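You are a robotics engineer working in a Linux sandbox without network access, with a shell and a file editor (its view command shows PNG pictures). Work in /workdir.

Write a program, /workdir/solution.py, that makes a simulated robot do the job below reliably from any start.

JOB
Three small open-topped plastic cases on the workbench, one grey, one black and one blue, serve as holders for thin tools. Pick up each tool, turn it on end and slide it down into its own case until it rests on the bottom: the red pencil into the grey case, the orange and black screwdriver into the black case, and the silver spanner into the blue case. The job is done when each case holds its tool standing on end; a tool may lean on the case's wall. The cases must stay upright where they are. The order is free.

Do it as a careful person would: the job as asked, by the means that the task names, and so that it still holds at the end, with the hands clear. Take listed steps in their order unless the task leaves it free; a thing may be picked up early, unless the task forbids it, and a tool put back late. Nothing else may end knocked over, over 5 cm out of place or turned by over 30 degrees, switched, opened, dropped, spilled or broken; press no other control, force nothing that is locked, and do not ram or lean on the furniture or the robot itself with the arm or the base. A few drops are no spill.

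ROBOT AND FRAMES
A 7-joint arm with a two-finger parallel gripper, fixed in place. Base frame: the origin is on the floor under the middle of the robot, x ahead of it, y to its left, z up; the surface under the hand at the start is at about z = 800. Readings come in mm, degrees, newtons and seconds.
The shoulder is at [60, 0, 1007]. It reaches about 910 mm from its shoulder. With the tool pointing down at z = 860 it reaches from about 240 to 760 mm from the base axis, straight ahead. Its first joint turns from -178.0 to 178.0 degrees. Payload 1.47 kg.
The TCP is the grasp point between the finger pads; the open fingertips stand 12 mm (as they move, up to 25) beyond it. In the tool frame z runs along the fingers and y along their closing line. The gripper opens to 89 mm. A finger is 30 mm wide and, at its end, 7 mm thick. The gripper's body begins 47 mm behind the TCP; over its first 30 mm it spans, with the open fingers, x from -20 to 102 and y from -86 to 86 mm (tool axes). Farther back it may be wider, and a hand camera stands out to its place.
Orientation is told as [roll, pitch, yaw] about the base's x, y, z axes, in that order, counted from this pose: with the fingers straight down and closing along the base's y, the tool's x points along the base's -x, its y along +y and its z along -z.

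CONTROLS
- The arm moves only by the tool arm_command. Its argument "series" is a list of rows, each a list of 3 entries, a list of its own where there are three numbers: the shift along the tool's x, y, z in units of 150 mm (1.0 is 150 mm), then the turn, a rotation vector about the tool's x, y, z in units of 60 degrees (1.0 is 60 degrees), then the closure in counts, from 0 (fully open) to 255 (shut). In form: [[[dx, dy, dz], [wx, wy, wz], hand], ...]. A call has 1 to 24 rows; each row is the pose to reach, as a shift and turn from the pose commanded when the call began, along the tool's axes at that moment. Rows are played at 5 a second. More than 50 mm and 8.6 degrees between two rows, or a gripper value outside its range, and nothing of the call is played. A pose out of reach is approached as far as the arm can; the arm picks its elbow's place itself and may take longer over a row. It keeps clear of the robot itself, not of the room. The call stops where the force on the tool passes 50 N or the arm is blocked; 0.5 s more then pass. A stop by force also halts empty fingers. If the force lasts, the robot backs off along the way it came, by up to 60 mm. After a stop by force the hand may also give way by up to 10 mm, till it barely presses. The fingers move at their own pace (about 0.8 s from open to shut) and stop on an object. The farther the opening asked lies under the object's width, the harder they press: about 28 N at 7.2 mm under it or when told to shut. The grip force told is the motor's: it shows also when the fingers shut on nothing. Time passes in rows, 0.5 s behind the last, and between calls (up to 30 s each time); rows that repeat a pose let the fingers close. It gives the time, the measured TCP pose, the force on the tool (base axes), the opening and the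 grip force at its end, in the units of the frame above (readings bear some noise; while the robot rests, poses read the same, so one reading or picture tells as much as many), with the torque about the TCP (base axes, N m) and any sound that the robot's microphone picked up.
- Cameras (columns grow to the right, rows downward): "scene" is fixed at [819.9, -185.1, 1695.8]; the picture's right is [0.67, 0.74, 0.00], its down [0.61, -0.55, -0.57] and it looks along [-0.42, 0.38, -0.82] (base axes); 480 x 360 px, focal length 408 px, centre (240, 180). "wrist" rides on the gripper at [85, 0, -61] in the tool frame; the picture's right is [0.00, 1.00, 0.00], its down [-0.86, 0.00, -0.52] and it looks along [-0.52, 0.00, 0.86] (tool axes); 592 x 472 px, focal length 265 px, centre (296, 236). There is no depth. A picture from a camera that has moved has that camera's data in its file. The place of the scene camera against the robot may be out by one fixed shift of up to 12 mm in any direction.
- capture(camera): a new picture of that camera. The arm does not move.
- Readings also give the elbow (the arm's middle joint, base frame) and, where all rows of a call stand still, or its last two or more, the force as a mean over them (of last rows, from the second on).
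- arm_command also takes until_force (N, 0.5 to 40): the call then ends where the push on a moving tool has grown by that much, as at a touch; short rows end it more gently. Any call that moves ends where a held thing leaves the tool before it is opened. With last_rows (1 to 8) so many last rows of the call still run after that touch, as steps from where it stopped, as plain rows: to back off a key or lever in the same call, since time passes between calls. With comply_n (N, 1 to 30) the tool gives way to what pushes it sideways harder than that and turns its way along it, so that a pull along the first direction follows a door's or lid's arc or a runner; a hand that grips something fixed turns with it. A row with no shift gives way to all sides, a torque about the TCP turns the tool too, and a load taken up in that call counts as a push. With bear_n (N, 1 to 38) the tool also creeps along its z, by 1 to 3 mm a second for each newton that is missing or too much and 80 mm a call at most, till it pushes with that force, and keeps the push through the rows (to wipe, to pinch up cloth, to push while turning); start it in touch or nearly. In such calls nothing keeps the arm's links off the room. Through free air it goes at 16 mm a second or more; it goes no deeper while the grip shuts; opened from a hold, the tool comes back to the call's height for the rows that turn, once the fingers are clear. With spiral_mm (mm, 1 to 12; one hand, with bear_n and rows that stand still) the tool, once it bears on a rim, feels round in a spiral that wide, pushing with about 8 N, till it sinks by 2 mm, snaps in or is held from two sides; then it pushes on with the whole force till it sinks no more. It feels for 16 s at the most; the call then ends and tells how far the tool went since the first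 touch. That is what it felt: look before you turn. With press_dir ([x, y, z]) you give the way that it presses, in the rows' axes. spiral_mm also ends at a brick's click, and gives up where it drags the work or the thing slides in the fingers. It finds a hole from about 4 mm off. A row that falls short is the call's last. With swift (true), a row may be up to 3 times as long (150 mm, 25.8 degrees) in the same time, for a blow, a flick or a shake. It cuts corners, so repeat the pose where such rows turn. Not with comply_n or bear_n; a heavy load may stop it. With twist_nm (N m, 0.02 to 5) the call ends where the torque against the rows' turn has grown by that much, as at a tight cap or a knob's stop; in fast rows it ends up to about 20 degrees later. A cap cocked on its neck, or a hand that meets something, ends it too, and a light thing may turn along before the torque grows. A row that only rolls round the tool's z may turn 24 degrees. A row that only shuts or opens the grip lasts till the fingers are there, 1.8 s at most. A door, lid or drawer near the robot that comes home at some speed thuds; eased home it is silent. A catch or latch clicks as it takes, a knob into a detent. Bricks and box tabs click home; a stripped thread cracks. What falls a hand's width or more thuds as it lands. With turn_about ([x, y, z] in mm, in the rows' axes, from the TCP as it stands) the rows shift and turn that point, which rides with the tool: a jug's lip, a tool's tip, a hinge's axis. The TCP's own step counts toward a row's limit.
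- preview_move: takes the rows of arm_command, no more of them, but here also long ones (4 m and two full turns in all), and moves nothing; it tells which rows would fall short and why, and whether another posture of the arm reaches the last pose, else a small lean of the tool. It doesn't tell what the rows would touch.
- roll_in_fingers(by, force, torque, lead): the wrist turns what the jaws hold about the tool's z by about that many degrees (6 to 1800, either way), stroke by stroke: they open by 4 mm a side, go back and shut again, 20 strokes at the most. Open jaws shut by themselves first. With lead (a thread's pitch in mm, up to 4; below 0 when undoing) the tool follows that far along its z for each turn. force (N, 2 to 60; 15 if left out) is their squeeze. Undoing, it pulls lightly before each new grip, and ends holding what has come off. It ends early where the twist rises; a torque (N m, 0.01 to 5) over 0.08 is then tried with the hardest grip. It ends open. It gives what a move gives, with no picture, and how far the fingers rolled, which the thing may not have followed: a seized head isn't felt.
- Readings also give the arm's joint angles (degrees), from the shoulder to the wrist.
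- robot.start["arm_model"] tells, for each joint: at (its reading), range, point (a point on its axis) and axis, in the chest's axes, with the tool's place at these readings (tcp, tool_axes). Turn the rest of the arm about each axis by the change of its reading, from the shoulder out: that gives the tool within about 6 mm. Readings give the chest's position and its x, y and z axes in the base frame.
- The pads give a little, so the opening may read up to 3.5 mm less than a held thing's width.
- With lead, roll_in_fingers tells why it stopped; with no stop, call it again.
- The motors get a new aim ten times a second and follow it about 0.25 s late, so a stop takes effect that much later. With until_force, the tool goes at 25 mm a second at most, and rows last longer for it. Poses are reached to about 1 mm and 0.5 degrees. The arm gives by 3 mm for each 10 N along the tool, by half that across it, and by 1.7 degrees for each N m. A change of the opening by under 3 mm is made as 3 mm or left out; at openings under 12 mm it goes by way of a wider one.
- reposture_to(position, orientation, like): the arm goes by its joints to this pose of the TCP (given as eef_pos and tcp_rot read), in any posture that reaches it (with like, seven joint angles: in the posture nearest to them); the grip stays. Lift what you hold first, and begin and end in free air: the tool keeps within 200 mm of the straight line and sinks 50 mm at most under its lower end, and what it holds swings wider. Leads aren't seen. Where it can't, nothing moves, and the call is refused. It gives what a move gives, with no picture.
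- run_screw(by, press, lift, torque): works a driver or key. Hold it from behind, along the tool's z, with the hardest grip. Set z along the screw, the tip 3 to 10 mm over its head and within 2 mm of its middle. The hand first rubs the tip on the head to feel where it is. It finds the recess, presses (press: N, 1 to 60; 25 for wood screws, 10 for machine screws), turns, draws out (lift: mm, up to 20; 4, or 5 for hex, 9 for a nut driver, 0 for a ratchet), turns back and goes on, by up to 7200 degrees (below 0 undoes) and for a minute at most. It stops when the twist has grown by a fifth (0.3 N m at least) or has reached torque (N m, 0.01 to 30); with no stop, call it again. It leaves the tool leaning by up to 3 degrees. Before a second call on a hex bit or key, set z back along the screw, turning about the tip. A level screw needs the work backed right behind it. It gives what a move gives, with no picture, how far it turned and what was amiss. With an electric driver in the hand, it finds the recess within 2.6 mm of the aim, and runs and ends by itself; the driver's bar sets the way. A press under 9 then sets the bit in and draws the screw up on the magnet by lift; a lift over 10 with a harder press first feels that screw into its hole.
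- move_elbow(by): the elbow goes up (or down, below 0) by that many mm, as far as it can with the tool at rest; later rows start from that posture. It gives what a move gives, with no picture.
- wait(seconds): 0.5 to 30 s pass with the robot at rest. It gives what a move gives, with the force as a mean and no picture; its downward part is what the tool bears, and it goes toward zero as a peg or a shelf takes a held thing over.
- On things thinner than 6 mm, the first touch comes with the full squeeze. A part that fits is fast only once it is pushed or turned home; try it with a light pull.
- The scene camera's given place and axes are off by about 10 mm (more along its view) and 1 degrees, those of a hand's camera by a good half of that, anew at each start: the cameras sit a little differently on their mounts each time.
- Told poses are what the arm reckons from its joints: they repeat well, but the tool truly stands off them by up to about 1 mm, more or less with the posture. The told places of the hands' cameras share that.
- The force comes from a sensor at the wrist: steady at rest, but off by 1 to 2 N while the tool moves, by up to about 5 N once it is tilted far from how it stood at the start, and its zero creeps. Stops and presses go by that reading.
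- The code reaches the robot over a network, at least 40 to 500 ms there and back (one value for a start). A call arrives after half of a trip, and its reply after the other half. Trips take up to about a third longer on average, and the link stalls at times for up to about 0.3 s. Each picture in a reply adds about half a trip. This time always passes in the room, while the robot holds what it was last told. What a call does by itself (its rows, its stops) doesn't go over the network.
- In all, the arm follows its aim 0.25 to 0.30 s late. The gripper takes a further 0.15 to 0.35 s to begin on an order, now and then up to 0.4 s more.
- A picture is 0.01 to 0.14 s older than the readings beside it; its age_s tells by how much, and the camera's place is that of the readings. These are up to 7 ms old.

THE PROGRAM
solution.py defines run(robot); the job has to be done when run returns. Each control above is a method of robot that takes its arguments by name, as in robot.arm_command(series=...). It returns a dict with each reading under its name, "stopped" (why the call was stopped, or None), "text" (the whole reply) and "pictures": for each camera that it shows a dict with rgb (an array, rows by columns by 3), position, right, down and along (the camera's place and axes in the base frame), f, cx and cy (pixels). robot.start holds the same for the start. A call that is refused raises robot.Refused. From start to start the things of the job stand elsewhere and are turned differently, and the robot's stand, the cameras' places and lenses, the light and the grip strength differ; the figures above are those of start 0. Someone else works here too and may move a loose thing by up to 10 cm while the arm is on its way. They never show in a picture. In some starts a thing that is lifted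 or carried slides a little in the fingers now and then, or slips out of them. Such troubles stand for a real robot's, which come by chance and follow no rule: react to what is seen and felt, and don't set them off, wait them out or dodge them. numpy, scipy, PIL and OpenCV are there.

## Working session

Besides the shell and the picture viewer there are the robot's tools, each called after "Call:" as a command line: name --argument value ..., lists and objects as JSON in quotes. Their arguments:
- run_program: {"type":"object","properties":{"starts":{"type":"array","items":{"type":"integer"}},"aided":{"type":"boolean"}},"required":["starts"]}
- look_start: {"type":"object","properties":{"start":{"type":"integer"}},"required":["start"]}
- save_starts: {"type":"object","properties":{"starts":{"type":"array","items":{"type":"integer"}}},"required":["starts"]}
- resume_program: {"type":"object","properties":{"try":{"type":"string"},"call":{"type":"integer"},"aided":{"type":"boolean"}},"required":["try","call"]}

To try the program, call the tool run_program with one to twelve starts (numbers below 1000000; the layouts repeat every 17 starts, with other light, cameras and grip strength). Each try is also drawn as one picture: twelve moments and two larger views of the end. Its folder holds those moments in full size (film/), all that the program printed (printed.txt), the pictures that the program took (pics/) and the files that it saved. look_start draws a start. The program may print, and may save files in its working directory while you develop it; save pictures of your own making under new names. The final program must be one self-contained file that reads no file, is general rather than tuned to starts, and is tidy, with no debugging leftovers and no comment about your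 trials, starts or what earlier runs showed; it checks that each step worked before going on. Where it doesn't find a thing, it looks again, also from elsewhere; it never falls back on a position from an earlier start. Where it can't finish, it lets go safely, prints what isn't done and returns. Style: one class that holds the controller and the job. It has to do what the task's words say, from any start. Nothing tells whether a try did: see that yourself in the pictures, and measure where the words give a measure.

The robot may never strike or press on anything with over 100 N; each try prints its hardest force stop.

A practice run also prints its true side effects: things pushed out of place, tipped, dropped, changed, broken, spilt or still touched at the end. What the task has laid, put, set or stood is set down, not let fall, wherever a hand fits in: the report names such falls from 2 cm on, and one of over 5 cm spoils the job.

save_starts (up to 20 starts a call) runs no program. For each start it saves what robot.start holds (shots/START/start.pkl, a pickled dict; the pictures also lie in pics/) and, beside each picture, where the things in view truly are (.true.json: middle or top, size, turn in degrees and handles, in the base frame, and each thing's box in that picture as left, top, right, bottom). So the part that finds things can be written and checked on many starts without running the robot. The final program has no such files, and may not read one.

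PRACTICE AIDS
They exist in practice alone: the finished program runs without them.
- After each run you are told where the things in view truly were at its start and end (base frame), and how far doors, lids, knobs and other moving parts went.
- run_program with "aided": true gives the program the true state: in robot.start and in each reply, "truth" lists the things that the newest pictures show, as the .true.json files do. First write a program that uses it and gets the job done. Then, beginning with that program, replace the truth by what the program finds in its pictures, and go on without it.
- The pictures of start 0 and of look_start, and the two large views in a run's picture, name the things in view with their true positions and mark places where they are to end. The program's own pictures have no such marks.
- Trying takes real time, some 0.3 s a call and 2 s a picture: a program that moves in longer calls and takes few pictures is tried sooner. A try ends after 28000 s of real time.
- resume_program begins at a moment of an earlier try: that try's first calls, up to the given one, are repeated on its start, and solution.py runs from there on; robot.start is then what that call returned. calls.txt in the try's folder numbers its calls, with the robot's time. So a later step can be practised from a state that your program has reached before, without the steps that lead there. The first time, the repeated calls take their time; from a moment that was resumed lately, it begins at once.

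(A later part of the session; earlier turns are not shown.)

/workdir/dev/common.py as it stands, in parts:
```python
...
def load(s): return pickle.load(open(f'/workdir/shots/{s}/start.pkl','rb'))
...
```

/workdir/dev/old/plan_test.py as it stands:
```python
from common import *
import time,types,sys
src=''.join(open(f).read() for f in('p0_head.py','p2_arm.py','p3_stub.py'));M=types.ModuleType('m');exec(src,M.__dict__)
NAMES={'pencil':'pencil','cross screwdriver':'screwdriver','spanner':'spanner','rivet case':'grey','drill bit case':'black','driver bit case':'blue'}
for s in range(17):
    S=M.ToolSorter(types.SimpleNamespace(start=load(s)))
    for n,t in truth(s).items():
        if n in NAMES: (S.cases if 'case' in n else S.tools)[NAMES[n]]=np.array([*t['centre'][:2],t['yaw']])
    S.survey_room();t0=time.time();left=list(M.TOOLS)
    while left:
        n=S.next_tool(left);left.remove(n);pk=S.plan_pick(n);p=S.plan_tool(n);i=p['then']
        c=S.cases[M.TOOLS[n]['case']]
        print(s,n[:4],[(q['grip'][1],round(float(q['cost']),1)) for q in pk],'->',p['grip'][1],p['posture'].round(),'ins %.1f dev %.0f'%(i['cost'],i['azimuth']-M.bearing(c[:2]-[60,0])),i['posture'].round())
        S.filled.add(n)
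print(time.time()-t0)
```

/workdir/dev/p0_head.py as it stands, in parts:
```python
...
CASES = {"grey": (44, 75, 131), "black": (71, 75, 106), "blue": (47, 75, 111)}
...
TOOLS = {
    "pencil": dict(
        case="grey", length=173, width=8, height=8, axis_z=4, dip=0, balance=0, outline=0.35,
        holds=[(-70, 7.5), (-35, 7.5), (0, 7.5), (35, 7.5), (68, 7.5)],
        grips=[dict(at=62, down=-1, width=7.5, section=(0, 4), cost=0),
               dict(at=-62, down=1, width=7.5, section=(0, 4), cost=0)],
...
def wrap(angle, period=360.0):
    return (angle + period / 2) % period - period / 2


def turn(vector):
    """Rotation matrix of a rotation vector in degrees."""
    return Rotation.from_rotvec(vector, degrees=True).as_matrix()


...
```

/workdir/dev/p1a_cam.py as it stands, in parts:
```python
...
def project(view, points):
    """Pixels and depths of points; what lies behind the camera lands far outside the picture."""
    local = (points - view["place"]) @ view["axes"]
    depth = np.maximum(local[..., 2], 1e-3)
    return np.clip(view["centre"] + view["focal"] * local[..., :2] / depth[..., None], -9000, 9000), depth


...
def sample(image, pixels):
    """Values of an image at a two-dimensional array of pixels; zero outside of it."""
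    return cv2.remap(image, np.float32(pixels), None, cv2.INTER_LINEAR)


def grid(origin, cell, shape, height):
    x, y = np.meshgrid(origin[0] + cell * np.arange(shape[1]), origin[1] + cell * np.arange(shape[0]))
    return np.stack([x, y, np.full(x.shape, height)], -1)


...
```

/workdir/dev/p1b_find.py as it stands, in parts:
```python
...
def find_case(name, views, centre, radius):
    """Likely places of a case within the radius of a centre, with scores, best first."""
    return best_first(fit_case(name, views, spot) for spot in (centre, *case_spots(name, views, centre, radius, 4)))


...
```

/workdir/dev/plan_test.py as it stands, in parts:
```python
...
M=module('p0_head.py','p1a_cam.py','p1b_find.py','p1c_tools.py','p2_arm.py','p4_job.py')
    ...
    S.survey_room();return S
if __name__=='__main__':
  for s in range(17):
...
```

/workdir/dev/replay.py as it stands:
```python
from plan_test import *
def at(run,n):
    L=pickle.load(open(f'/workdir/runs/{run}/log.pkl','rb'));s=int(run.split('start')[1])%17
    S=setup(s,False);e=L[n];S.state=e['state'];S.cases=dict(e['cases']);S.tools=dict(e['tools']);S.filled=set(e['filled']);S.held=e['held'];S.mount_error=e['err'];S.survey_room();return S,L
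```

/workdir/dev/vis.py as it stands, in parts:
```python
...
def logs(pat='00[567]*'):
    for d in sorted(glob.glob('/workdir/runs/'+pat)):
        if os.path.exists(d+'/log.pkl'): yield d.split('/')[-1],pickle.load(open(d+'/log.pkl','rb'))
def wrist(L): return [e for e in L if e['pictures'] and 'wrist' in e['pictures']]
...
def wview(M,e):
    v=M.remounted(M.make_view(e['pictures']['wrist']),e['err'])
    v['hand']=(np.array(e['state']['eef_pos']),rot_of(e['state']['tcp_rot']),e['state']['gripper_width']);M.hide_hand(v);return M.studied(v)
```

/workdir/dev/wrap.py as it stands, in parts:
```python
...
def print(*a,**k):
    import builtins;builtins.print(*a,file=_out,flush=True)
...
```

View /workdir/view/f1.png

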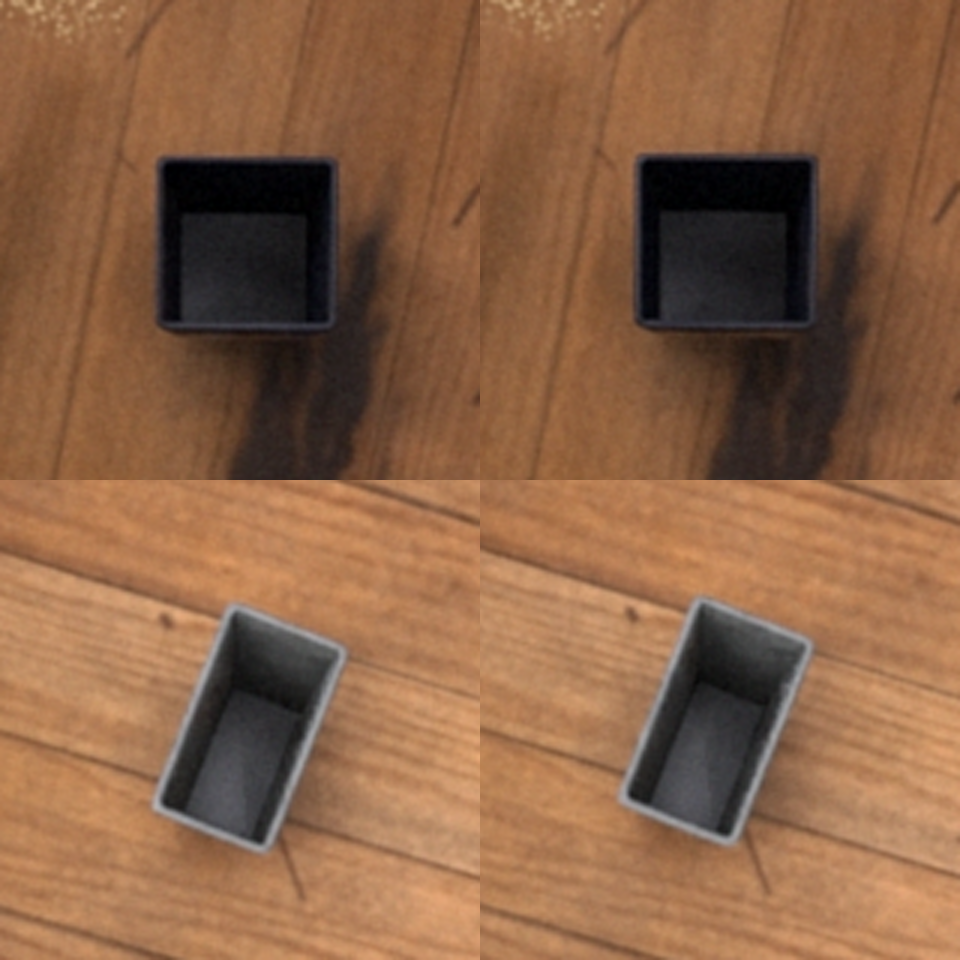

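```bash
cd /workdir/dev; cat > f2.py <<'E'
from replay import *
L=pickle.load(open('/workdir/runs/011_start118/log.pkl','rb'))
for r in (range(49,57),range(185,191)):
  for i in r:
    e=L[i];print(i,e['call'],e['stack'][:3],e['args'] if e['call']!='reposture_to' else '',e['state']['eef_pos'],e['state']['tcp_rot'],e['state']['wrist_force'],e['state']['gripper_width'],(e['stopped'] or '')[:90], e['truth'].get('spanner' if i<100 else 'pencil'))
E
python f2.py; ls /workdir/runs/011_start118; for s in 119 120 121; do grep -v "find_\|trace_tool" /workdir/runs/011_start$s/dev.txt | cut -c1-190; done
```

```text
49 capture ['wrist_view', 'pick', 'pick'] {'camera': 'wrist'} [378.7, -252.6, 899.1] [0.0, -14.9, -150.0] [-0.1, 0.0, 0.2] 49.6  {'name': 'spanner', 'centre': [332.0, -278.0, 804.0], 'size': [174.0, 30.0, 9.0], 'yaw': -150.0, 'tilt': 1, 'foot_top_z': [798.0, 809.0], 'handles': [[331.0, -278.0, 804.0]]}
50 arm_command ['set_fingers', 'pick', 'pick'] {} [379.3, -253.0, 899.1] [-0.1, -15.1, -150.2] [0.1, -0.2, 0.3] 34.7  None
51 arm_command ['move', 'pick', 'pick'] {} [378.5, -253.2, 874.3] [-0.1, -15.1, -150.2] [0.2, 0.0, 0.3] 34.7  None
52 arm_command ['move', 'pick', 'pick'] {'until_force': 2.5} [377.8, -253.8, 827.7] [0.0, -14.7, -150.3] [-0.4, 0.1, 0.9] 34.7 stopped in row 14: the force on the tool changed by as much as was asked; the commanded po None
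53 arm_command ['move', 'pick', 'pick'] {} [378.5, -253.5, 828.6] [0.3, -15.3, -150.4] [0.2, 0.1, 0.2] 34.7  None
54 arm_command ['set_fingers', 'pick', 'pick'] {} [378.5, -253.5, 828.5] [0.3, -15.3, -150.9] [-0.1, 0.1, 0.0] 0.0  None
55 arm_command ['set_fingers', 'release', 'recover'] {} [378.5, -253.5, 828.5] [0.3, -15.3, -150.9] [0.0, -0.1, 0.0] 20.1  None
56 arm_command ['move', 'rise', 'release'] {} [377.5, -253.8, 988.6] [0.3, -15.3, -150.9] [0.2, 0.2, 0.0] 20.1  None
185 capture ['wrist_view', 'pick', 'pick'] {'camera': 'wrist'} [271.2, -328.8, 898.6] [0.2, -15.1, 60.0] [-0.8, -0.1, -0.5] 49.9  {'name': 'pencil', 'centre': [304.0, -269.0, 804.0], 'size': [172.0, 8.0, 8.0], 'yaw': -120.0, 'tilt': 18, 'foot_top_z': [799.0, 809.0]}
186 arm_command ['set_fingers', 'pick', 'pick'] {} [271.4, -328.6, 898.8] [0.3, -15.0, 60.0] [-0.8, -0.1, -0.5] 30.1  None
187 arm_command ['move', 'pick', 'pick'] {} [270.2, -329.9, 874.5] [-0.4, -15.0, 60.2] [-1.0, -0.3, -0.5] 30.1  None
188 arm_command ['move', 'pick', 'pick'] {'until_force': 2.5} [270.4, -329.1, 854.0] [-0.5, -15.0, 60.2] [-1.2, 0.1, 0.2] 30.1 stopped in row 7: the force on the tool changed by as much as was asked; the commanded pos None
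189 arm_command ['set_fingers', 'release', 'recover'] {} [270.4, -329.2, 854.2] [-0.5, -15.0, 60.2] [-1.3, -0.3, 0.2] 49.9  None
190 arm_command ['move', 'rise', 'release'] {} [271.3, -329.9, 1000.0] [-0.5, -15.0, 60.2] [-0.8, -0.3, -0.8] 49.9  None
calls.txt
dev.txt
film
film.png
log.pkl
pics
printed.txt
solution.py
   13 survey calibrate (5, (array([ 2.8, -4.8,  1.5,  0.2, -0. , -0.1]), 2851))
   PICK 18 spanner {'at': 10, 'down': -1, 'tilt': 42, 'skew': -25} 0.8
Setback with the spanner: the fingers missed it.
   46 see_seat trace_held spanner 40 seat [ 2.4 19.6  0.  -0.4] 0.70 err [ 2.1  2.5 -3.2] tilt 1 w 18.3
   48 see_seat trace_held spanner 40 seat [ 3.4 24.2 -0.2 14.1] 0.87 err [ 1.2  1.7 -3.2] tilt 14 w 18.0
   53 see_seat trace_held spanner 40 seat [ 7.6 25.5 -1.4 16.7] 0.72 err [ 1.6  0.3 -2.3] tilt 92 w 16.5
   57 insert foot_height 6.0
   66 stands_in_case change_in_case spanner 367 tilt 81 z [803.0, 977.0]
   PICK 70 screwdriver {'at': 22, 'down': 1, 'tilt': 42, 'skew': 0} 3.0
   89 stands_in_case change_in_case screwdriver 0 tilt 0 z [800.0, 831.0]
   PICK 93 screwdriver {'at': 38, 'down': -1, 'tilt': -15, 'skew': 0} 6.5
   104 see_seat trace_held screwdriver 38 seat [ 2.1 17.3 -0.7 12.4] 0.69 err [ 3.7 -0.2  0.6] tilt 2 w 6.0
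   ! 105 arm_command 207.1 ['rise', 'stow', 'stow'] ['stopped in row 5: the held thing left the tool; the commanded pose is now the measured one']
Setback with the screwdriver: it slipped out of the fingers.
   122 see_seat trace_held screwdriver 38 seat [ 2.8 12.  -0.8 -0.6] 0.55 err [ 2.7 -2.4  1.2] tilt 20 w 6.0
   124 see_seat trace_held screwdriver 38 seat [ 2.5 12.  -0.7 -0.5] 0.63 err [ 2.5 -1.7  1. ] tilt 18 w 6.0
   129 see_seat trace_held screwdriver 38 seat [ 2.5 13.3  0.3  1.4] 0.67 err [ 3.8 -1.1  2.2] tilt 93 w 6.0
   133 insert foot_height 10.0
   142 stands_in_case change_in_case screwdriver 1218 tilt 82 z [802.0, 1010.0]
   PICK 147 pencil {'at': 68, 'down': 1, 'tilt': -30, 'skew': 0} 9.0
   169 stands_in_case change_in_case pencil 0 tilt 18 z [799.0, 809.0]
   PICK 174 pencil {'at': -62, 'down': 1, 'tilt': -15, 'skew': 0} 7.3
   185 see_seat trace_held pencil -62 seat [ 4.8 22.   0.1 16.1] 0.80 err [ 6.8  0.3 -4.2] tilt 16 w 7.5
   187 see_seat trace_held pencil -62 seat [ 5.8 21.9  0.2 16.3] 0.81 err [ 7.8  0.1 -4.7] tilt 16 w 7.5
   192 see_seat trace_held pencil -62 seat [ 5.5 22.6  0.7 15.8] 0.86 err [ 6.8  1.3 -4.7] tilt 89 w 7.5
   196 insert foot_height 11.7
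   205 stands_in_case change_in_case pencil 136 tilt 87 z [804.0, 976.0]
The pencil stands in the grey case.
The screwdriver stands in the black case.
The spanner stands in the blue case.
time 399.0 calls 205 cpu 51.392911688
   10 survey calibrate (5, (array([ 5. , -1.6, 12.6,  0.4,  0. ,  0.3]), 4426))
   PICK 17 spanner {'at': -20, 'down': 1, 'tilt': 30, 'skew': 25} 0.4
Setback with the spanner: the fingers missed it.
   44 see_seat trace_held spanner -46 seat [-1.7 21.9 -0.9  0.1] 0.72 err [-3.3 -1.6  0.5] tilt 1 w 13.7
   46 see_seat trace_held spanner -46 seat [-1.6 21.9 -1.   0. ] 0.72 err [-2.9 -2.3  0. ] tilt 1 w 13.7
   52 see_seat trace_held spanner -46 seat [-1.1 21.7  1.5  0.4] 0.55 err [-1.7  0.7  0.2] tilt 90 w 13.7
   56 insert foot_height 2.4
   66 stands_in_case change_in_case spanner 457 tilt 81 z [803.0, 978.0]
   PICK 71 pencil {'at': 35, 'down': 1, 'tilt': 42, 'skew': 0} 3.0
   91 stands_in_case change_in_case pencil 0 tilt 0 z [800.0, 808.0]
   PICK 96 pencil {'at': 62, 'down': -1, 'tilt': -15, 'skew': 0} 6.2
   105 see_seat trace_held pencil 62 seat [-1.3 24.  -1.4  4.5] 0.35 err [ -3.1  -3.1 -13.5] tilt 3 w 7.2
Setback with the pencil: it was gripped at the wrong place.
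   126 see_seat trace_held pencil 62 seat [ 1.4 22.  -1.5  2.4] 0.51 err [ 1.1 -1.3  2.7] tilt 4 w 7.2
   128 see_seat trace_held pencil 62 seat [ 2.4 23.  -0.9 -1. ] 0.50 err [ 1.8 -0.8 -0. ] tilt 4 w 7.2
   134 see_seat trace_held pencil 62 seat [ 2.5 23.1  0.2  2.9] 0.48 err [ 2.2 -0.4  4. ] tilt 91 w 7.2
   136 see_seat trace_held pencil 62 seat [ 2.1 22.1  0.3  2.3] 0.51 err [ 2.1 -0.2  2.5] tilt 87 w 7.2
   140 insert foot_height 5.0
   149 stands_in_case change_in_case pencil 174 tilt 83 z [804.0, 975.0]
   PICK 153 screwdriver {'at': -78, 'down': -1, 'tilt': 30, 'skew': -25} 0.1
   172 stands_in_case change_in_case screwdriver 0 tilt 0 z [800.0, 831.0]
   PICK 176 screwdriver {'at': 38, 'down': -1, 'tilt': -15, 'skew': 0} 6.3
   186 see_seat trace_held screwdriver 38 seat [ 2.2 17.3  0.1 13.2] 0.66 err [4.  0.5 0.7] tilt 1 w 6.5
   188 see_seat trace_held screwdriver 38 seat [ 2.5 17.7  0.1 13.3] 0.65 err [4.8 0.5 0.5] tilt 4 w 6.0
   193 see_seat trace_held screwdriver 38 seat [-1.8 13.1  1.2  4.8] 0.59 err [ 0.2  0.9 -8.4] tilt 92 w 6.0
   195 see_seat trace_held screwdriver 38 seat [-2.1 13.1  1.   4.8] 0.73 err [-0.3  1.1 -8.5] tilt 101 w 6.0
   199 insert foot_height 5.1
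   208 stands_in_case change_in_case screwdriver 1157 tilt 93 z [803.0, 1008.0]
The pencil stands in the grey case.
The screwdriver stands in the black case.
The spanner stands in the blue case.
time 369.8 calls 208 cpu 57.58561836
   12 survey calibrate (5, (array([ 6. , -1.9,  2.7, -0.3, -0.8, -0.6]), 3260))
   PICK 19 screwdriver {'at': 22, 'down': 1, 'tilt': 42, 'skew': 0} 2.3
   ! 31 reposture_to 65.5 ['follow', '<genexpr>', 'travel'] ['stopped: the held thing left the tool; the commanded pose is now the measured one']
Setback with the screwdriver: it slipped out of the fingers.
   53 see_seat trace_held screwdriver 38 seat [ 0.5 13.2  0.  -1.5] 0.55 err [1.6 0.7 1.8] tilt 0 w 6.0
   55 see_seat trace_held screwdriver 38 seat [ 0.4 13.2 -0.2 -1.4] 0.52 err [0.9 0.4 1.7] tilt 0 w 6.0
   61 see_seat trace_held screwdriver 38 seat [ 0.3 12.7  1.8 -0.9] 0.51 err [2.1 1.9 1.6] tilt 92 w 6.0
   65 insert foot_height 10.7
   75 stands_in_case change_in_case screwdriver 1707 tilt 81 z [802.0, 1010.0]
   PICK 79 pencil {'at': 68, 'down': -1, 'tilt': 42, 'skew': 25} 3.6
   ! 88 arm_command 176.9 ['rise', 'stow', 'attempt'] ['stopped in row 7: the held thing left the tool; the commanded pose is now the measured one']
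Setback with the pencil: it slipped out of the fingers.
Setback with the pencil: the fingers missed it.
   124 see_seat trace_held pencil -62 seat [-1.1 22.  -0.7  0.1] 0.67 err [-0.5 -0.5  0.4] tilt 1 w 7.7
   126 see_seat trace_held pencil -62 seat [ 1.8 20.1 -0.7  0.2] 0.91 err [ 2.5 -1.6 -2.2] tilt 1 w 7.7
   132 see_seat trace_held pencil -62 seat [ 2.2 20.5  1.   1.7] 0.73 err [ 3.8  1.3 -1.2] tilt 91 w 7.7
   136 insert foot_height 7.3
   146 stands_in_case change_in_case pencil 181 tilt 83 z [804.0, 975.0]
   PICK 151 spanner {'at': -46, 'down': 1, 'tilt': 42, 'skew': 0} 0.5
   172 stands_in_case change_in_case spanner 2 tilt 1 z [798.0, 809.0]
   PICK 176 spanner {'at': -46, 'down': 1, 'tilt': 15, 'skew': 0} 6.7
   186 see_seat trace_held spanner -46 seat [  1.4  25.6  -0.  -10.4] 0.59 err [ 0.4 -0.8  3.9] tilt 1 w 12.8
   188 see_seat trace_held spanner -46 seat [  1.2  24.3  -0.3 -14.1] 0.56 err [ 1.2 -0.7 -0.7] tilt 1 w 12.8
   193 see_seat trace_held spanner -46 seat [  0.3  23.5   1.  -11.2] 0.60 err [-0.2 -0.2  1.4] tilt 90 w 12.8
   197 insert foot_height 3.2
   205 stands_in_case change_in_case spanner 287 tilt 84 z [799.0, 974.0]
The pencil stands in the grey case.
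The screwdriver stands in the black case.
The spanner stands in the blue case.
time 409.3 calls 205 cpu 49.971035846
```

```bash
cd /workdir/dev; sed -n '/PICK 79/,/124 see/p' /workdir/runs/011_start121/dev.txt | cut -c1-200; cat > f3.py <<'E'
from replay import *
L=pickle.load(open('/workdir/runs/011_start121/log.pkl','rb'))
for i in range(88,125):
    e=L[i];print(i,e['call'],e['stack'][:3],e['args'] if e['call']!='reposture_to' else '',e['state']['eef_pos'],e['state']['tcp_rot'],e['state']['gripper_width'],(e['stopped'] or '')[:50], (lambda t:t and (t['centre'],t['yaw'],t['tilt']))(e['truth'].get('pencil')))
import collections
C=collections.Counter()
for run,L in logs('0[01]*'):
    for i,e in enumerate(L):
        if e['args'].get('until_force'):
            z=e['state']['eef_pos'][2]
            if e['stack'][1]=='pick':
                C['pick']+=1
                if e['stopped'] and z>835: print(run,i,'pick',z,e['stopped'][:40])
            elif e['stack'][1]=='lower':
                C['lower']+=1
                if e['stopped'] and L[i+1]['stack'][1]!='let_go': print(run,i,'lower',z,e['stopped'][:40],L[i+1]['stack'][:3])
print(C)
E
python f3.py
```

```text
   PICK 79 pencil {'at': 68, 'down': -1, 'tilt': 42, 'skew': 25} 3.6
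   82 pick trace_tool pencil err [ 1.1 -0.3 -0.2] 0.62
   ! 88 arm_command 176.9 ['rise', 'stow', 'attempt'] ['stopped in row 7: the held thing left the tool; the commanded pose is now the measured one']
Setback with the pencil: it slipped out of the fingers.
   94 seek_case find_case grey err [1.7 1.9 0.3] 0.81
   97 seek_tool find_tool pencil err [-0.4 -1.5  0.2] 0.95
   97 seek_tool trace_tool pencil err [ 0.1 -0.9  0.3] 0.89
   97 seek_tool trace_tool pencil err [ 10.8   3.5 179.9] 0.63
   103 pick trace_tool pencil err [ 0.1 -1.1  0.4] 0.71
Setback with the pencil: the fingers missed it.
   113 seek_case find_case grey err [1.7 1.7 0.3] 0.71
   115 seek_tool find_tool pencil err [-0.1 -1.8  0. ] 0.93
   115 seek_tool trace_tool pencil err [ 0.1 -0.7  0.3] 0.77
   115 seek_tool trace_tool pencil err [   9.8    4.  -179.3] 0.60
   118 pick trace_tool pencil err [-0.3 -1.3  0.3] 0.66
   124 see_seat trace_held pencil -62 seat [-1.1 22.  -0.7  0.1] 0.67 err [-0.5 -0.5  0.4] tilt 1 w 7.7
88 arm_command ['move', 'rise', 'stow'] {} [205.1, 533.7, 939.0] [-0.3, 41.9, -165.2] 0.0 stopped in row 7: the held thing left the tool; th None
89 arm_command ['set_fingers', 'release', 'recover'] {} [205.2, 533.7, 938.9] [-0.3, 41.9, -165.2] 20.1  None
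90 arm_command ['move', 'rise', 'release'] {} [204.8, 533.4, 1000.1] [-0.3, 41.9, -165.2] 20.1  None
91 arm_command ['set_fingers', 'release', 'recover'] {} [204.8, 533.5, 1000.0] [-0.3, 41.9, -165.2] 88.7  None
92 reposture_to ['hop', 'follow', '<genexpr>']  [287.5, 505.7, 1133.1] [-11.7, 38.9, -177.8] 88.7  None
93 reposture_to ['hop', 'follow', '<genexpr>']  [543.8, 429.7, 1101.0] [-8.2, 18.9, 177.0] 88.7  None
94 capture ['wrist_view', 'look_at', 'seek_case'] {'camera': 'wrist'} [543.8, 429.7, 1101.0] [-8.2, 18.9, 177.0] 88.7  ([204.0, 529.0, 804.0], 24.0, 36)
95 reposture_to ['hop', 'follow', '<genexpr>']  [346.0, 512.1, 1040.1] [-8.3, 18.0, -178.9] 88.7  None
96 reposture_to ['hop', 'follow', '<genexpr>']  [150.7, 500.1, 970.7] [-8.2, 19.1, -173.1] 88.7  None
97 capture ['wrist_view', 'look_at', 'seek_tool'] {'camera': 'wrist'} [150.7, 500.1, 970.7] [-8.2, 19.1, -173.1] 88.7  ([204.0, 529.0, 804.0], 24.0, 36)
98 arm_command ['set_fingers', 'pick', 'pick'] {} [150.2, 499.2, 970.7] [-8.2, 19.1, -173.1] 50.0  None
99 reposture_to ['hop', 'follow', '<genexpr>']  [198.6, 349.2, 957.1] [20.2, -12.2, -107.4] 50.0  None
100 reposture_to ['hop', 'follow', '<genexpr>']  [187.4, 200.8, 984.8] [-34.8, -26.8, -28.9] 50.0  None
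101 reposture_to ['hop', 'follow', '<genexpr>']  [173.3, 353.2, 928.7] [-20.9, -3.8, -4.0] 50.0  None
102 reposture_to ['hop', 'follow', '<genexpr>']  [147.2, 502.4, 895.8] [-0.2, 0.2, 24.5] 50.0  None
103 capture ['wrist_view', 'pick', 'pick'] {'camera': 'wrist'} [147.2, 502.4, 895.8] [-0.2, 0.2, 24.5] 50.0  ([204.0, 529.0, 804.0], 24.0, 36)
104 arm_command ['set_fingers', 'pick', 'pick'] {} [147.4, 502.3, 896.2] [0.0, 0.1, 24.5] 29.9  None
105 arm_command ['move', 'pick', 'pick'] {} [147.4, 502.1, 870.8] [0.0, 0.1, 24.5] 29.9  None
106 arm_command ['move', 'pick', 'pick'] {'until_force': 2.5} [148.0, 502.9, 824.8] [0.0, 0.1, 24.0] 29.9 stopped in row 14: the force on the tool changed b None
107 arm_command ['move', 'pick', 'pick'] {} [147.6, 502.6, 826.0] [0.3, -0.4, 24.5] 29.9  None
108 arm_command ['set_fingers', 'pick', 'pick'] {} [147.7, 502.5, 826.0] [0.3, -0.4, 24.5] 0.0  None
109 arm_command ['set_fingers', 'release', 'recover'] {} [147.7, 502.5, 826.0] [0.3, -0.4, 24.5] 20.1  None
110 arm_command ['move', 'rise', 'release'] {} [147.8, 503.2, 985.5] [0.1, -0.3, 24.5] 20.1  None
111 arm_command ['set_fingers', 'release', 'recover'] {} [147.9, 503.2, 985.3] [0.1, -0.2, 24.5] 88.7  None
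112 reposture_to ['hop', 'follow', '<genexpr>']  [557.6, 381.8, 1090.5] [23.0, 17.6, -67.6] 88.7  None
113 capture ['wrist_view', 'look_at', 'seek_case'] {'camera': 'wrist'} [557.6, 381.8, 1090.5] [23.0, 17.6, -67.6] 88.7  ([196.0, 474.0, 804.0], 25.0, 0)
114 reposture_to ['hop', 'follow', '<genexpr>']  [201.7, 460.6, 1029.8] [8.5, 19.0, -62.5] 88.7  None
115 capture ['wrist_view', 'look_at', 'seek_tool'] {'camera': 'wrist'} [201.7, 460.6, 1029.8] [8.5, 19.0, -62.5] 88.7  ([196.0, 474.0, 804.0], 25.0, 0)
116 arm_command ['set_fingers', 'pick', 'pick'] {} [200.1, 460.2, 1029.6] [8.6, 19.1, -62.5] 49.6  None
117 reposture_to ['hop', 'follow', '<genexpr>']  [140.1, 446.9, 895.8] [0.2, 0.1, 25.4] 49.6  None
118 capture ['wrist_view', 'pick', 'pick'] {'camera': 'wrist'} [140.1, 446.9, 895.8] [0.2, 0.1, 25.4] 49.6  ([196.0, 474.0, 804.0], 25.0, 0)
119 arm_command ['set_fingers', 'pick', 'pick'] {} [140.3, 446.8, 895.9] [0.2, 0.1, 25.3] 29.6  None
120 arm_command ['move', 'pick', 'pick'] {} [139.3, 446.1, 871.2] [-0.2, -0.3, 25.3] 29.6  None
121 arm_command ['move', 'pick', 'pick'] {'until_force': 2.5} [139.4, 446.2, 824.8] [0.1, 0.1, 25.3] 29.9 stopped in row 14: the force on the tool changed b None
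122 arm_command ['move', 'pick', 'pick'] {} [139.4, 446.3, 825.8] [0.2, 0.1, 25.3] 29.6  None
123 arm_command ['set_fingers', 'pick', 'pick'] {} [139.4, 446.3, 825.8] [0.2, 0.1, 25.3] 7.7  None
124 capture ['wrist_view', 'see_seat', 'stow'] {'camera': 'wrist'} [139.4, 446.3, 825.8] [0.2, 0.1, 25.3] 7.7  ([196.0, 473.0, 804.0], 26.0, 1)Traceback (most recent call last):
  File "/workdir/dev/f3.py", line 9, in <module>
    if e['args'].get('until_force'):
       ~^^^^^^^^
TypeError: tuple indices must be integers or slices, not str
```

```bash
cd /workdir/dev; cat > f3.py <<'E'
from replay import *
import collections
C=collections.Counter()
for run,L in list(logs('00[89]*'))+list(logs('01*')):
    for i,e in enumerate(L):
        if e['args'].get('until_force'):
            z=e['state']['eef_pos'][2]
            if e['stack'][1]=='pick':
                C['pick']+=1
                if e['stopped'] and z>835: print(run,i,'pick',z,e['stopped'][:40])
            elif e['stack'][1]=='lower':
                C['lower']+=1
                if e['stopped'] and L[i+1]['stack'][1]!='let_go': print(run,i,'lower',z,e['stopped'][:40],L[i+1]['stack'][:3])
print(C)
E
python f3.py; grep -h "hardest" /workdir/runs/0[01]*/printed.txt | sort | uniq -c | head; cat /workdir/runs/011_start121/printed.txt
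```

```text
010_start115 24 pick 837.5 stopped in row 11: the force on the tool
010_start115 125 lower 830.0 stopped in row 2: the force on the tool  ['set_fingers', 'release', 'recover']
010_start117 30 lower 830.2 stopped in row 2: the force on the tool  ['set_fingers', 'release', 'recover']
010_start117 137 lower 833.3 stopped in row 2: the force on the tool  ['set_fingers', 'release', 'recover']
010_start117 233 lower 1035.1 stopped in row 15: the force on the tool ['move', 'insert', 'stow']
011_start118 188 pick 854.0 stopped in row 7: the force on the tool 
011_start120 106 lower 829.1 stopped in row 2: the force on the tool  ['set_fingers', 'release', 'recover']
Counter({'lower': 185, 'pick': 118})
```

```bash
cd /workdir/dev; grep -v "find_\|trace_tool" /workdir/runs/010_start117/dev.txt | cut -c1-190 | tail -22; cat > f4.py <<'E'
from replay import *
L=pickle.load(open('/workdir/runs/010_start117/log.pkl','rb'))
for i in range(226,246):
    e=L[i];print(i,e['call'],e['stack'][:3],e['args'] if e['call']!='reposture_to' else '',e['state']['eef_pos'],e['state']['tcp_rot'],e['state']['wrist_force'],e['state']['gripper_width'],(e['stopped'] or '')[:50])
# residual force after touches
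for run,L in list(logs('009*')):
    print(run,[ (e['stack'][1],e['state']['wrist_force'][2],L[i-1]['state']['wrist_force'][2]) for i,e in enumerate(L) if e['args'].get('until_force') and e['stopped']])
E
python f4.py
```

```text
   161 see_seat trace_held screwdriver 38 seat [ 7.9 18.  -0.3  8.1] 0.34 err [ 3.2 -4.  12.8] tilt 54 w 5.7
Setback with the screwdriver: it was gripped at the wrong place.
   182 see_seat trace_held screwdriver 38 seat [ 7.2 18.2 -0.6  8.1] 0.36 err [ 3.3 -3.9 12.6] tilt 57 w 6.1
Setback with the screwdriver: it was gripped at the wrong place.
   204 see_seat trace_held screwdriver 38 seat [ 8.  19.1 -0.7  7.7] 0.33 err [ 2.3 -4.1 12.6] tilt 61 w 6.1
Setback with the screwdriver: it was gripped at the wrong place.
   224 see_seat trace_held screwdriver 38 seat [ 2.8 14.9 -0.4 -5.3] 0.34 err [-2.2 -3.3  0.9] tilt 62 w 6.1
   226 see_seat trace_held screwdriver 38 seat [-10.8  10.    2.   13.6] 0.36 err [-14.7  -1.   11.3] tilt 62 w 6.1
   231 see_seat trace_held screwdriver 38 seat [-8.1 10.2  2.3 13.9] 0.35 err [-11.1  -0.6  11.2] tilt 85 w 6.1
   233 insert foot_height 84.5
   236 see_seat trace_held screwdriver 38 seat [-8.3 10.4  2.5 13.9] 0.38 err [-10.6  -1.   11.2] tilt 85 w 6.1
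   244 see_seat trace_held screwdriver 38 seat [-8.6 10.4  2.4 13.8] 0.38 err [-11.7  -0.4  11.4] tilt 84 w 6.1
   248 insert foot_height -7.9
   251 see_seat trace_held screwdriver 38 seat [-8.4 10.4  2.7 13.8] 0.36 err [-11.1  -0.5  11.8] tilt 85 w 6.1
   261 see_seat trace_held screwdriver 38 seat [ 3.8 16.3  0.8 -6. ] 0.35 err [-0.6 -1.8  2.8] tilt 84 w 6.1
   270 see_seat trace_held screwdriver 38 seat [ 3.4 16.   0.  -5.3] 0.45 err [-0.8 -2.8  3.1] tilt 95 w 6.1
   274 insert foot_height 3.6
   283 stands_in_case change_in_case screwdriver 1999 tilt 93 z [803.0, 1008.0]
The pencil stands in the grey case.
The screwdriver stands in the black case.
The spanner stands in the blue case.
time 558.2 calls 283 cpu 71.30980326
226 capture ['wrist_view', 'see_seat', 'pick'] {'camera': 'wrist'} [368.4, 397.1, 936.2] [-0.2, 0.0, 82.0] [-0.1, 0.2, -1.1] 6.1 
227 reposture_to ['hop', 'follow', '<genexpr>']  [377.0, 521.3, 1155.2] [-36.4, 3.6, 114.8] [0.5, 1.0, -0.6] 6.1 
228 reposture_to ['hop', 'follow', '<genexpr>']  [426.9, 622.4, 1159.7] [-53.3, 41.5, 139.9] [1.0, 1.5, -0.4] 6.1 
229 reposture_to ['hop', 'follow', '<genexpr>']  [401.7, 722.0, 1099.3] [-0.4, 76.4, -138.9] [0.2, 1.3, 0.4] 6.1 
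230 arm_command ['move', 'line_up', 'stow'] {} [401.7, 721.8, 1099.1] [-0.6, 76.3, -138.5] [0.3, 1.3, 0.4] 6.1 
231 capture ['wrist_view', 'see_seat', 'line_up'] {'camera': 'wrist'} [401.7, 721.8, 1099.1] [-0.6, 76.3, -138.5] [0.3, 1.3, 0.4] 6.1 
232 capture ['scene_view', 'case_has_moved', 'line_up'] {'camera': 'scene'} [401.7, 721.8, 1099.1] [-0.6, 76.3, -138.5] [0.3, 1.3, 0.4] 6.1 
233 arm_command ['move', 'lower', 'insert'] {'until_force': 2} [401.5, 721.7, 1035.1] [1.3, 76.1, -136.7] [0.4, 1.2, 0.0] 6.1 stopped in row 15: the force on the tool changed b
234 arm_command ['move', 'insert', 'stow'] {} [401.0, 721.8, 1044.9] [-0.6, 76.3, -139.1] [0.4, 1.4, 0.4] 6.1 
235 arm_command ['move', 'insert', 'stow'] {} [401.4, 721.5, 1096.8] [0.2, 75.9, -137.8] [0.3, 1.4, 0.5] 6.1 
236 capture ['wrist_view', 'see_seat', 'stow'] {'camera': 'wrist'} [401.4, 721.5, 1096.8] [0.2, 75.9, -137.8] [0.3, 1.4, 0.5] 6.1 
237 reposture_to ['hop', 'follow', '<genexpr>']  [387.4, 672.2, 1124.9] [0.3, 58.6, -149.0] [0.4, 1.2, 0.1] 6.1 
238 reposture_to ['hop', 'follow', '<genexpr>']  [282.8, 623.8, 1106.4] [-0.2, 29.2, -140.7] [0.0, 0.5, -0.4] 6.1 
239 capture ['wrist_view', 'look_at', 'seek_case'] {'camera': 'wrist'} [282.8, 623.8, 1106.4] [-0.2, 29.2, -140.7] [0.0, 0.5, -0.4] 6.1 
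240 reposture_to ['hop', 'follow', '<genexpr>']  [364.3, 629.6, 1173.0] [-22.4, 41.5, -178.9] [0.0, 1.0, -0.3] 6.1 
241 reposture_to ['hop', 'follow', '<genexpr>']  [409.0, 674.4, 1154.6] [-25.4, 62.2, -176.3] [0.4, 1.0, -0.1] 6.1 
242 reposture_to ['hop', 'follow', '<genexpr>']  [397.8, 720.2, 1096.8] [-0.3, 76.4, -138.3] [0.2, 1.4, 0.5] 6.1 
243 arm_command ['move', 'line_up', 'stow'] {} [397.9, 720.1, 1097.0] [0.4, 75.7, -137.7] [0.4, 1.2, 0.5] 6.1 
244 capture ['wrist_view', 'see_seat', 'line_up'] {'camera': 'wrist'} [397.9, 720.1, 1097.0] [0.4, 75.7, -137.7] [0.4, 1.2, 0.5] 6.1 
245 capture ['scene_view', 'case_has_moved', 'line_up'] {'camera': 'scene'} [397.9, 720.1, 1097.0] [0.4, 75.7, -137.7] [0.4, 1.2, 0.5] 6.1 
009_start102 [('pick', 0.8, 0.3), ('pick', 0.9, 0.3), ('lower', 0.6, -0.5), ('pick', 0.9, 0.1), ('lower', 1.0, 0.1), ('pick', 0.3, -0.1), ('lower', 0.5, -0.4)]
009_start103 [('pick', 0.7, 0.0), ('lower', 0.6, -0.9), ('pick', 0.3, -0.3), ('lower', 0.3, -0.5), ('pick', 0.6, -0.1), ('lower', 0.5, -1.3)]
009_start104 [('pick', -0.1, -0.1), ('pick', 2.0, 0.1), ('lower', 0.8, 0.0), ('pick', 1.4, 0.4), ('lower', -0.5, -1.3), ('pick', 0.8, 0.2), ('lower', 2.0, 1.3)]
009_start105 [('pick', 0.7, 0.2), ('lower', 0.8, 0.1), ('pick', 1.2, 0.5), ('pick', 1.2, 0.5), ('pick', 1.0, 0.4), ('pick', 1.0, 0.5), ('pick', 0.7, 0.8), ('lower', 1.8, 0.5), ('pick', 2.0, 0.5), ('pick', 1.4, 0.6), ('pick', 0.6, 0.5), ('pick', 1.1, 0.6), ('pick', 1.1, 0.4)]
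009_start106 [('pick', 1.0, 0.1), ('lower', -0.7, -2.3), ('pick', 0.8, 0.1), ('lower', -0.8, -1.8), ('pick', 0.6, 0.3), ('lower', -2.0, -3.4)]
009_start107 [('pick', 1.0, 0.2), ('pick', 0.1, 0.1), ('pick', 0.6, -0.1), ('pick', 0.7, -0.1), ('pick', 0.4, -0.3), ('lower', 0.7, 0.1)]
009_start108 [('pick', 1.1, 0.2), ('lower', -0.2, -0.6), ('pick', 1.2, 0.4), ('lower', 0.2, -0.6), ('pick', 1.2, 0.5), ('lower', 0.1, -1.0)]
009_start109 [('pick', 0.7, 0.1), ('lower', 2.0, 1.2), ('pick', 0.4, 0.0), ('lower', 2.4, 2.1), ('pick', 0.6, 0.2), ('lower', 1.5, -0.2)]
009_start110 [('pick', 0.3, 0.0), ('pick', 0.5, 0.0), ('lower', 1.2, 0.3), ('pick', 0.3, -0.3), ('lower', 0.2, -0.7), ('pick', 0.1, -0.3), ('lower', -0.4, -1.2)]
009_start111 [('pick', 1.4, 0.1), ('lower', 1.0, 0.0), ('pick', 0.8, 0.3), ('lower', 0.3, -0.7), ('pick', 1.3, 0.4), ('lower', 0.7, -0.5)]
009_start112 [('pick', 0.8, -0.1), ('lower', 1.5, 0.9), ('pick', 1.0, 0.2), ('lower', 0.3, -0.9), ('pick', 0.9, 0.3), ('lower', 0.9, 0.3)]
009_start113 [('pick', 0.9, 0.1), ('lower', 0.2, -0.6), ('pick', 0.7, -0.5), ('pick', 0.6, -0.1), ('lower', -0.1, -1.1), ('pick', 0.2, -0.4), ('lower', -0.2, -1.4)]
```

```bash
cd /workdir/dev; cat > f5.py <<'E'
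from plan_test import *
import cv2
if not os.path.exists('chg.pkl') or len(sys.argv)>1:
  out=[]
  for run,L in list(logs('00[89]*'))+list(logs('01*')):
    W=wrist(L)
    for i,e in enumerate(W):
        if e['stack'][1:2]==['stands_in_case']:
            b=[w for w in W[:i] if 'seek_case' in w['stack'] and not w['held'] and np.abs(np.subtract(w['state']['eef_pos'],e['state']['eef_pos'])).max()<15]
            if not b: continue
            b=b[-1]
            vs=[wview(M,x) for x in (b,e)]
            c=min(e['cases'],key=lambda c:np.linalg.norm(M.project(vs[1],np.array([*e['cases'][c][:2],910]))[0]-[296,180]))
            n=[n for n in M.TOOLS if M.TOOLS[n]['case']==c][0]
            pl=[M.find_case(c,[v],e['cases'][c][:2],60)[0] for v in vs]
            filled=n in e['truth'] and e['truth'][n]['centre'][2]>870
            out.append((c,bool(filled),run+':%d'%e['n'],[{k:v[k] for k in ('rgb','place','axes','focal','centre')} for v in vs],[p[0] for p in pl]))
  pickle.dump(out,open('chg.pkl','wb'))
out=pickle.load(open('chg.pkl','rb'))
def change(name,views,places,k=7,thr=.12,blur=0.8,off=15,edge=5):
    yaws = places[0][2], places[0][2] + M.wrap(places[1][2] - places[0][2], 90)
    ims=[]
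    for view,place,yaw,margin in zip(views,places,yaws,(2,10)):
        half = np.array(M.CASES[name][:2]) // 2 + margin
        points = M.grid(-half, 1, 2 * half[::-1] + 1, M.BENCH + M.CASES[name][2])
        ims.append(M.sample(cv2.GaussianBlur(np.log(np.float32(view["rgb"]) + off), (0, 0), blur),M.project(view, points @ M.turn(yaw * M.UP).T + place * [1, 1, 0])[0]))
    old,new=ims
    col,row=cv2.minMaxLoc(cv2.matchTemplate(new,old,cv2.TM_CCOEFF_NORMED))[3]
    new=new[row:row+old.shape[0],col:col+old.shape[1]]
    new=new-np.median(new - old, (0, 1))
    nearby = np.ones((k, k), np.uint8)
    ch = np.maximum(new - cv2.dilate(old, nearby), cv2.erode(old, nearby) - new).max(-1)
    return int((ch[edge:-edge, edge:-edge] > thr).sum())
if __name__=='__main__':
  for label,f in [('old',M.change_in_case)]+[(str(kw),lambda *a,kw=kw:change(*a,**kw)) for kw in (dict(k=9),dict(k=7),dict(k=5),dict(k=7,off=30),dict(k=5,off=30),dict(k=5,off=30,thr=.1),dict(k=5,off=40,thr=.1,edge=4),dict(k=7,off=40,thr=.09,edge=3))]:
    print(label)
    for c in M.CASES:
        R={fl:sorted(f(c,o[3],o[4]) for o in out if o[0]==c and o[1]==fl) for fl in (0,1)}
        print('   ',c,'empty',len(R[0]),R[0][-4:],'filled',len(R[1]),R[1][:5])
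E
python f5.py
```

```text
old
    grey empty 4 [0, 0, 6, 187] filled 6 [41, 131, 175, 181, 286]
    black empty 4 [0, 0, 0, 38] filled 6 [1154, 1218, 1656, 1706, 1707]
    blue empty 4 [1, 2, 2, 3] filled 6 [305, 360, 363, 405, 431]
{'k': 9}
    grey empty 4 [0, 0, 0, 2] filled 6 [41, 131, 141, 181, 284]
    black empty 4 [0, 0, 0, 38] filled 6 [1137, 1203, 1595, 1659, 1773]
    blue empty 4 [0, 1, 2, 3] filled 6 [297, 316, 322, 363, 415]
{'k': 7}
    grey empty 4 [0, 0, 0, 2] filled 6 [64, 166, 195, 208, 323]
    black empty 4 [0, 0, 4, 40] filled 6 [1243, 1244, 1698, 1860, 1909]
    blue empty 4 [0, 2, 3, 6] filled 6 [398, 414, 438, 447, 516]
{'k': 5}
    grey empty 4 [0, 0, 0, 4] filled 6 [87, 220, 266, 288, 370]
    black empty 4 [1, 8, 28, 53] filled 6 [1343, 1370, 1840, 2100, 2106]
    blue empty 4 [2, 4, 4, 15] filled 6 [487, 564, 592, 609, 661]
{'k': 7, 'off': 30}
    grey empty 4 [0, 0, 0, 0] filled 6 [54, 127, 149, 172, 269]
    black empty 4 [0, 0, 0, 4] filled 6 [1143, 1207, 1494, 1603, 1721]
    blue empty 4 [0, 0, 0, 1] filled 6 [315, 329, 336, 344, 435]
{'k': 5, 'off': 30}
    grey empty 4 [0, 0, 0, 0] filled 6 [78, 176, 216, 234, 333]
    black empty 4 [0, 0, 4, 7] filled 6 [1235, 1261, 1682, 1708, 1902]
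    blue empty 4 [0, 0, 0, 1] filled 6 [393, 425, 434, 461, 537]
{'k': 5, 'off': 30, 'thr': 0.1}
    grey empty 4 [0, 0, 0, 1] filled 6 [87, 214, 253, 269, 376]
    black empty 4 [0, 0, 10, 11] filled 6 [1274, 1309, 1782, 1865, 2003]
    blue empty 4 [0, 0, 3, 4] filled 6 [441, 498, 521, 525, 596]
{'k': 5, 'off': 40, 'thr': 0.1, 'edge': 4}
    grey empty 4 [0, 0, 0, 0] filled 6 [81, 186, 238, 258, 357]
    black empty 4 [0, 0, 2, 7] filled 6 [1275, 1284, 1672, 1729, 1931]
    blue empty 4 [0, 0, 4, 10] filled 6 [407, 427, 435, 479, 551]
{'k': 7, 'off': 40, 'thr': 0.09, 'edge': 3}
    grey empty 4 [0, 0, 0, 0] filled 6 [64, 154, 190, 214, 306]
    black empty 4 [0, 0, 1, 4] filled 6 [1184, 1228, 1588, 1652, 1792]
    blue empty 4 [0, 1, 3, 13] filled 6 [351, 359, 371, 376, 471]
```

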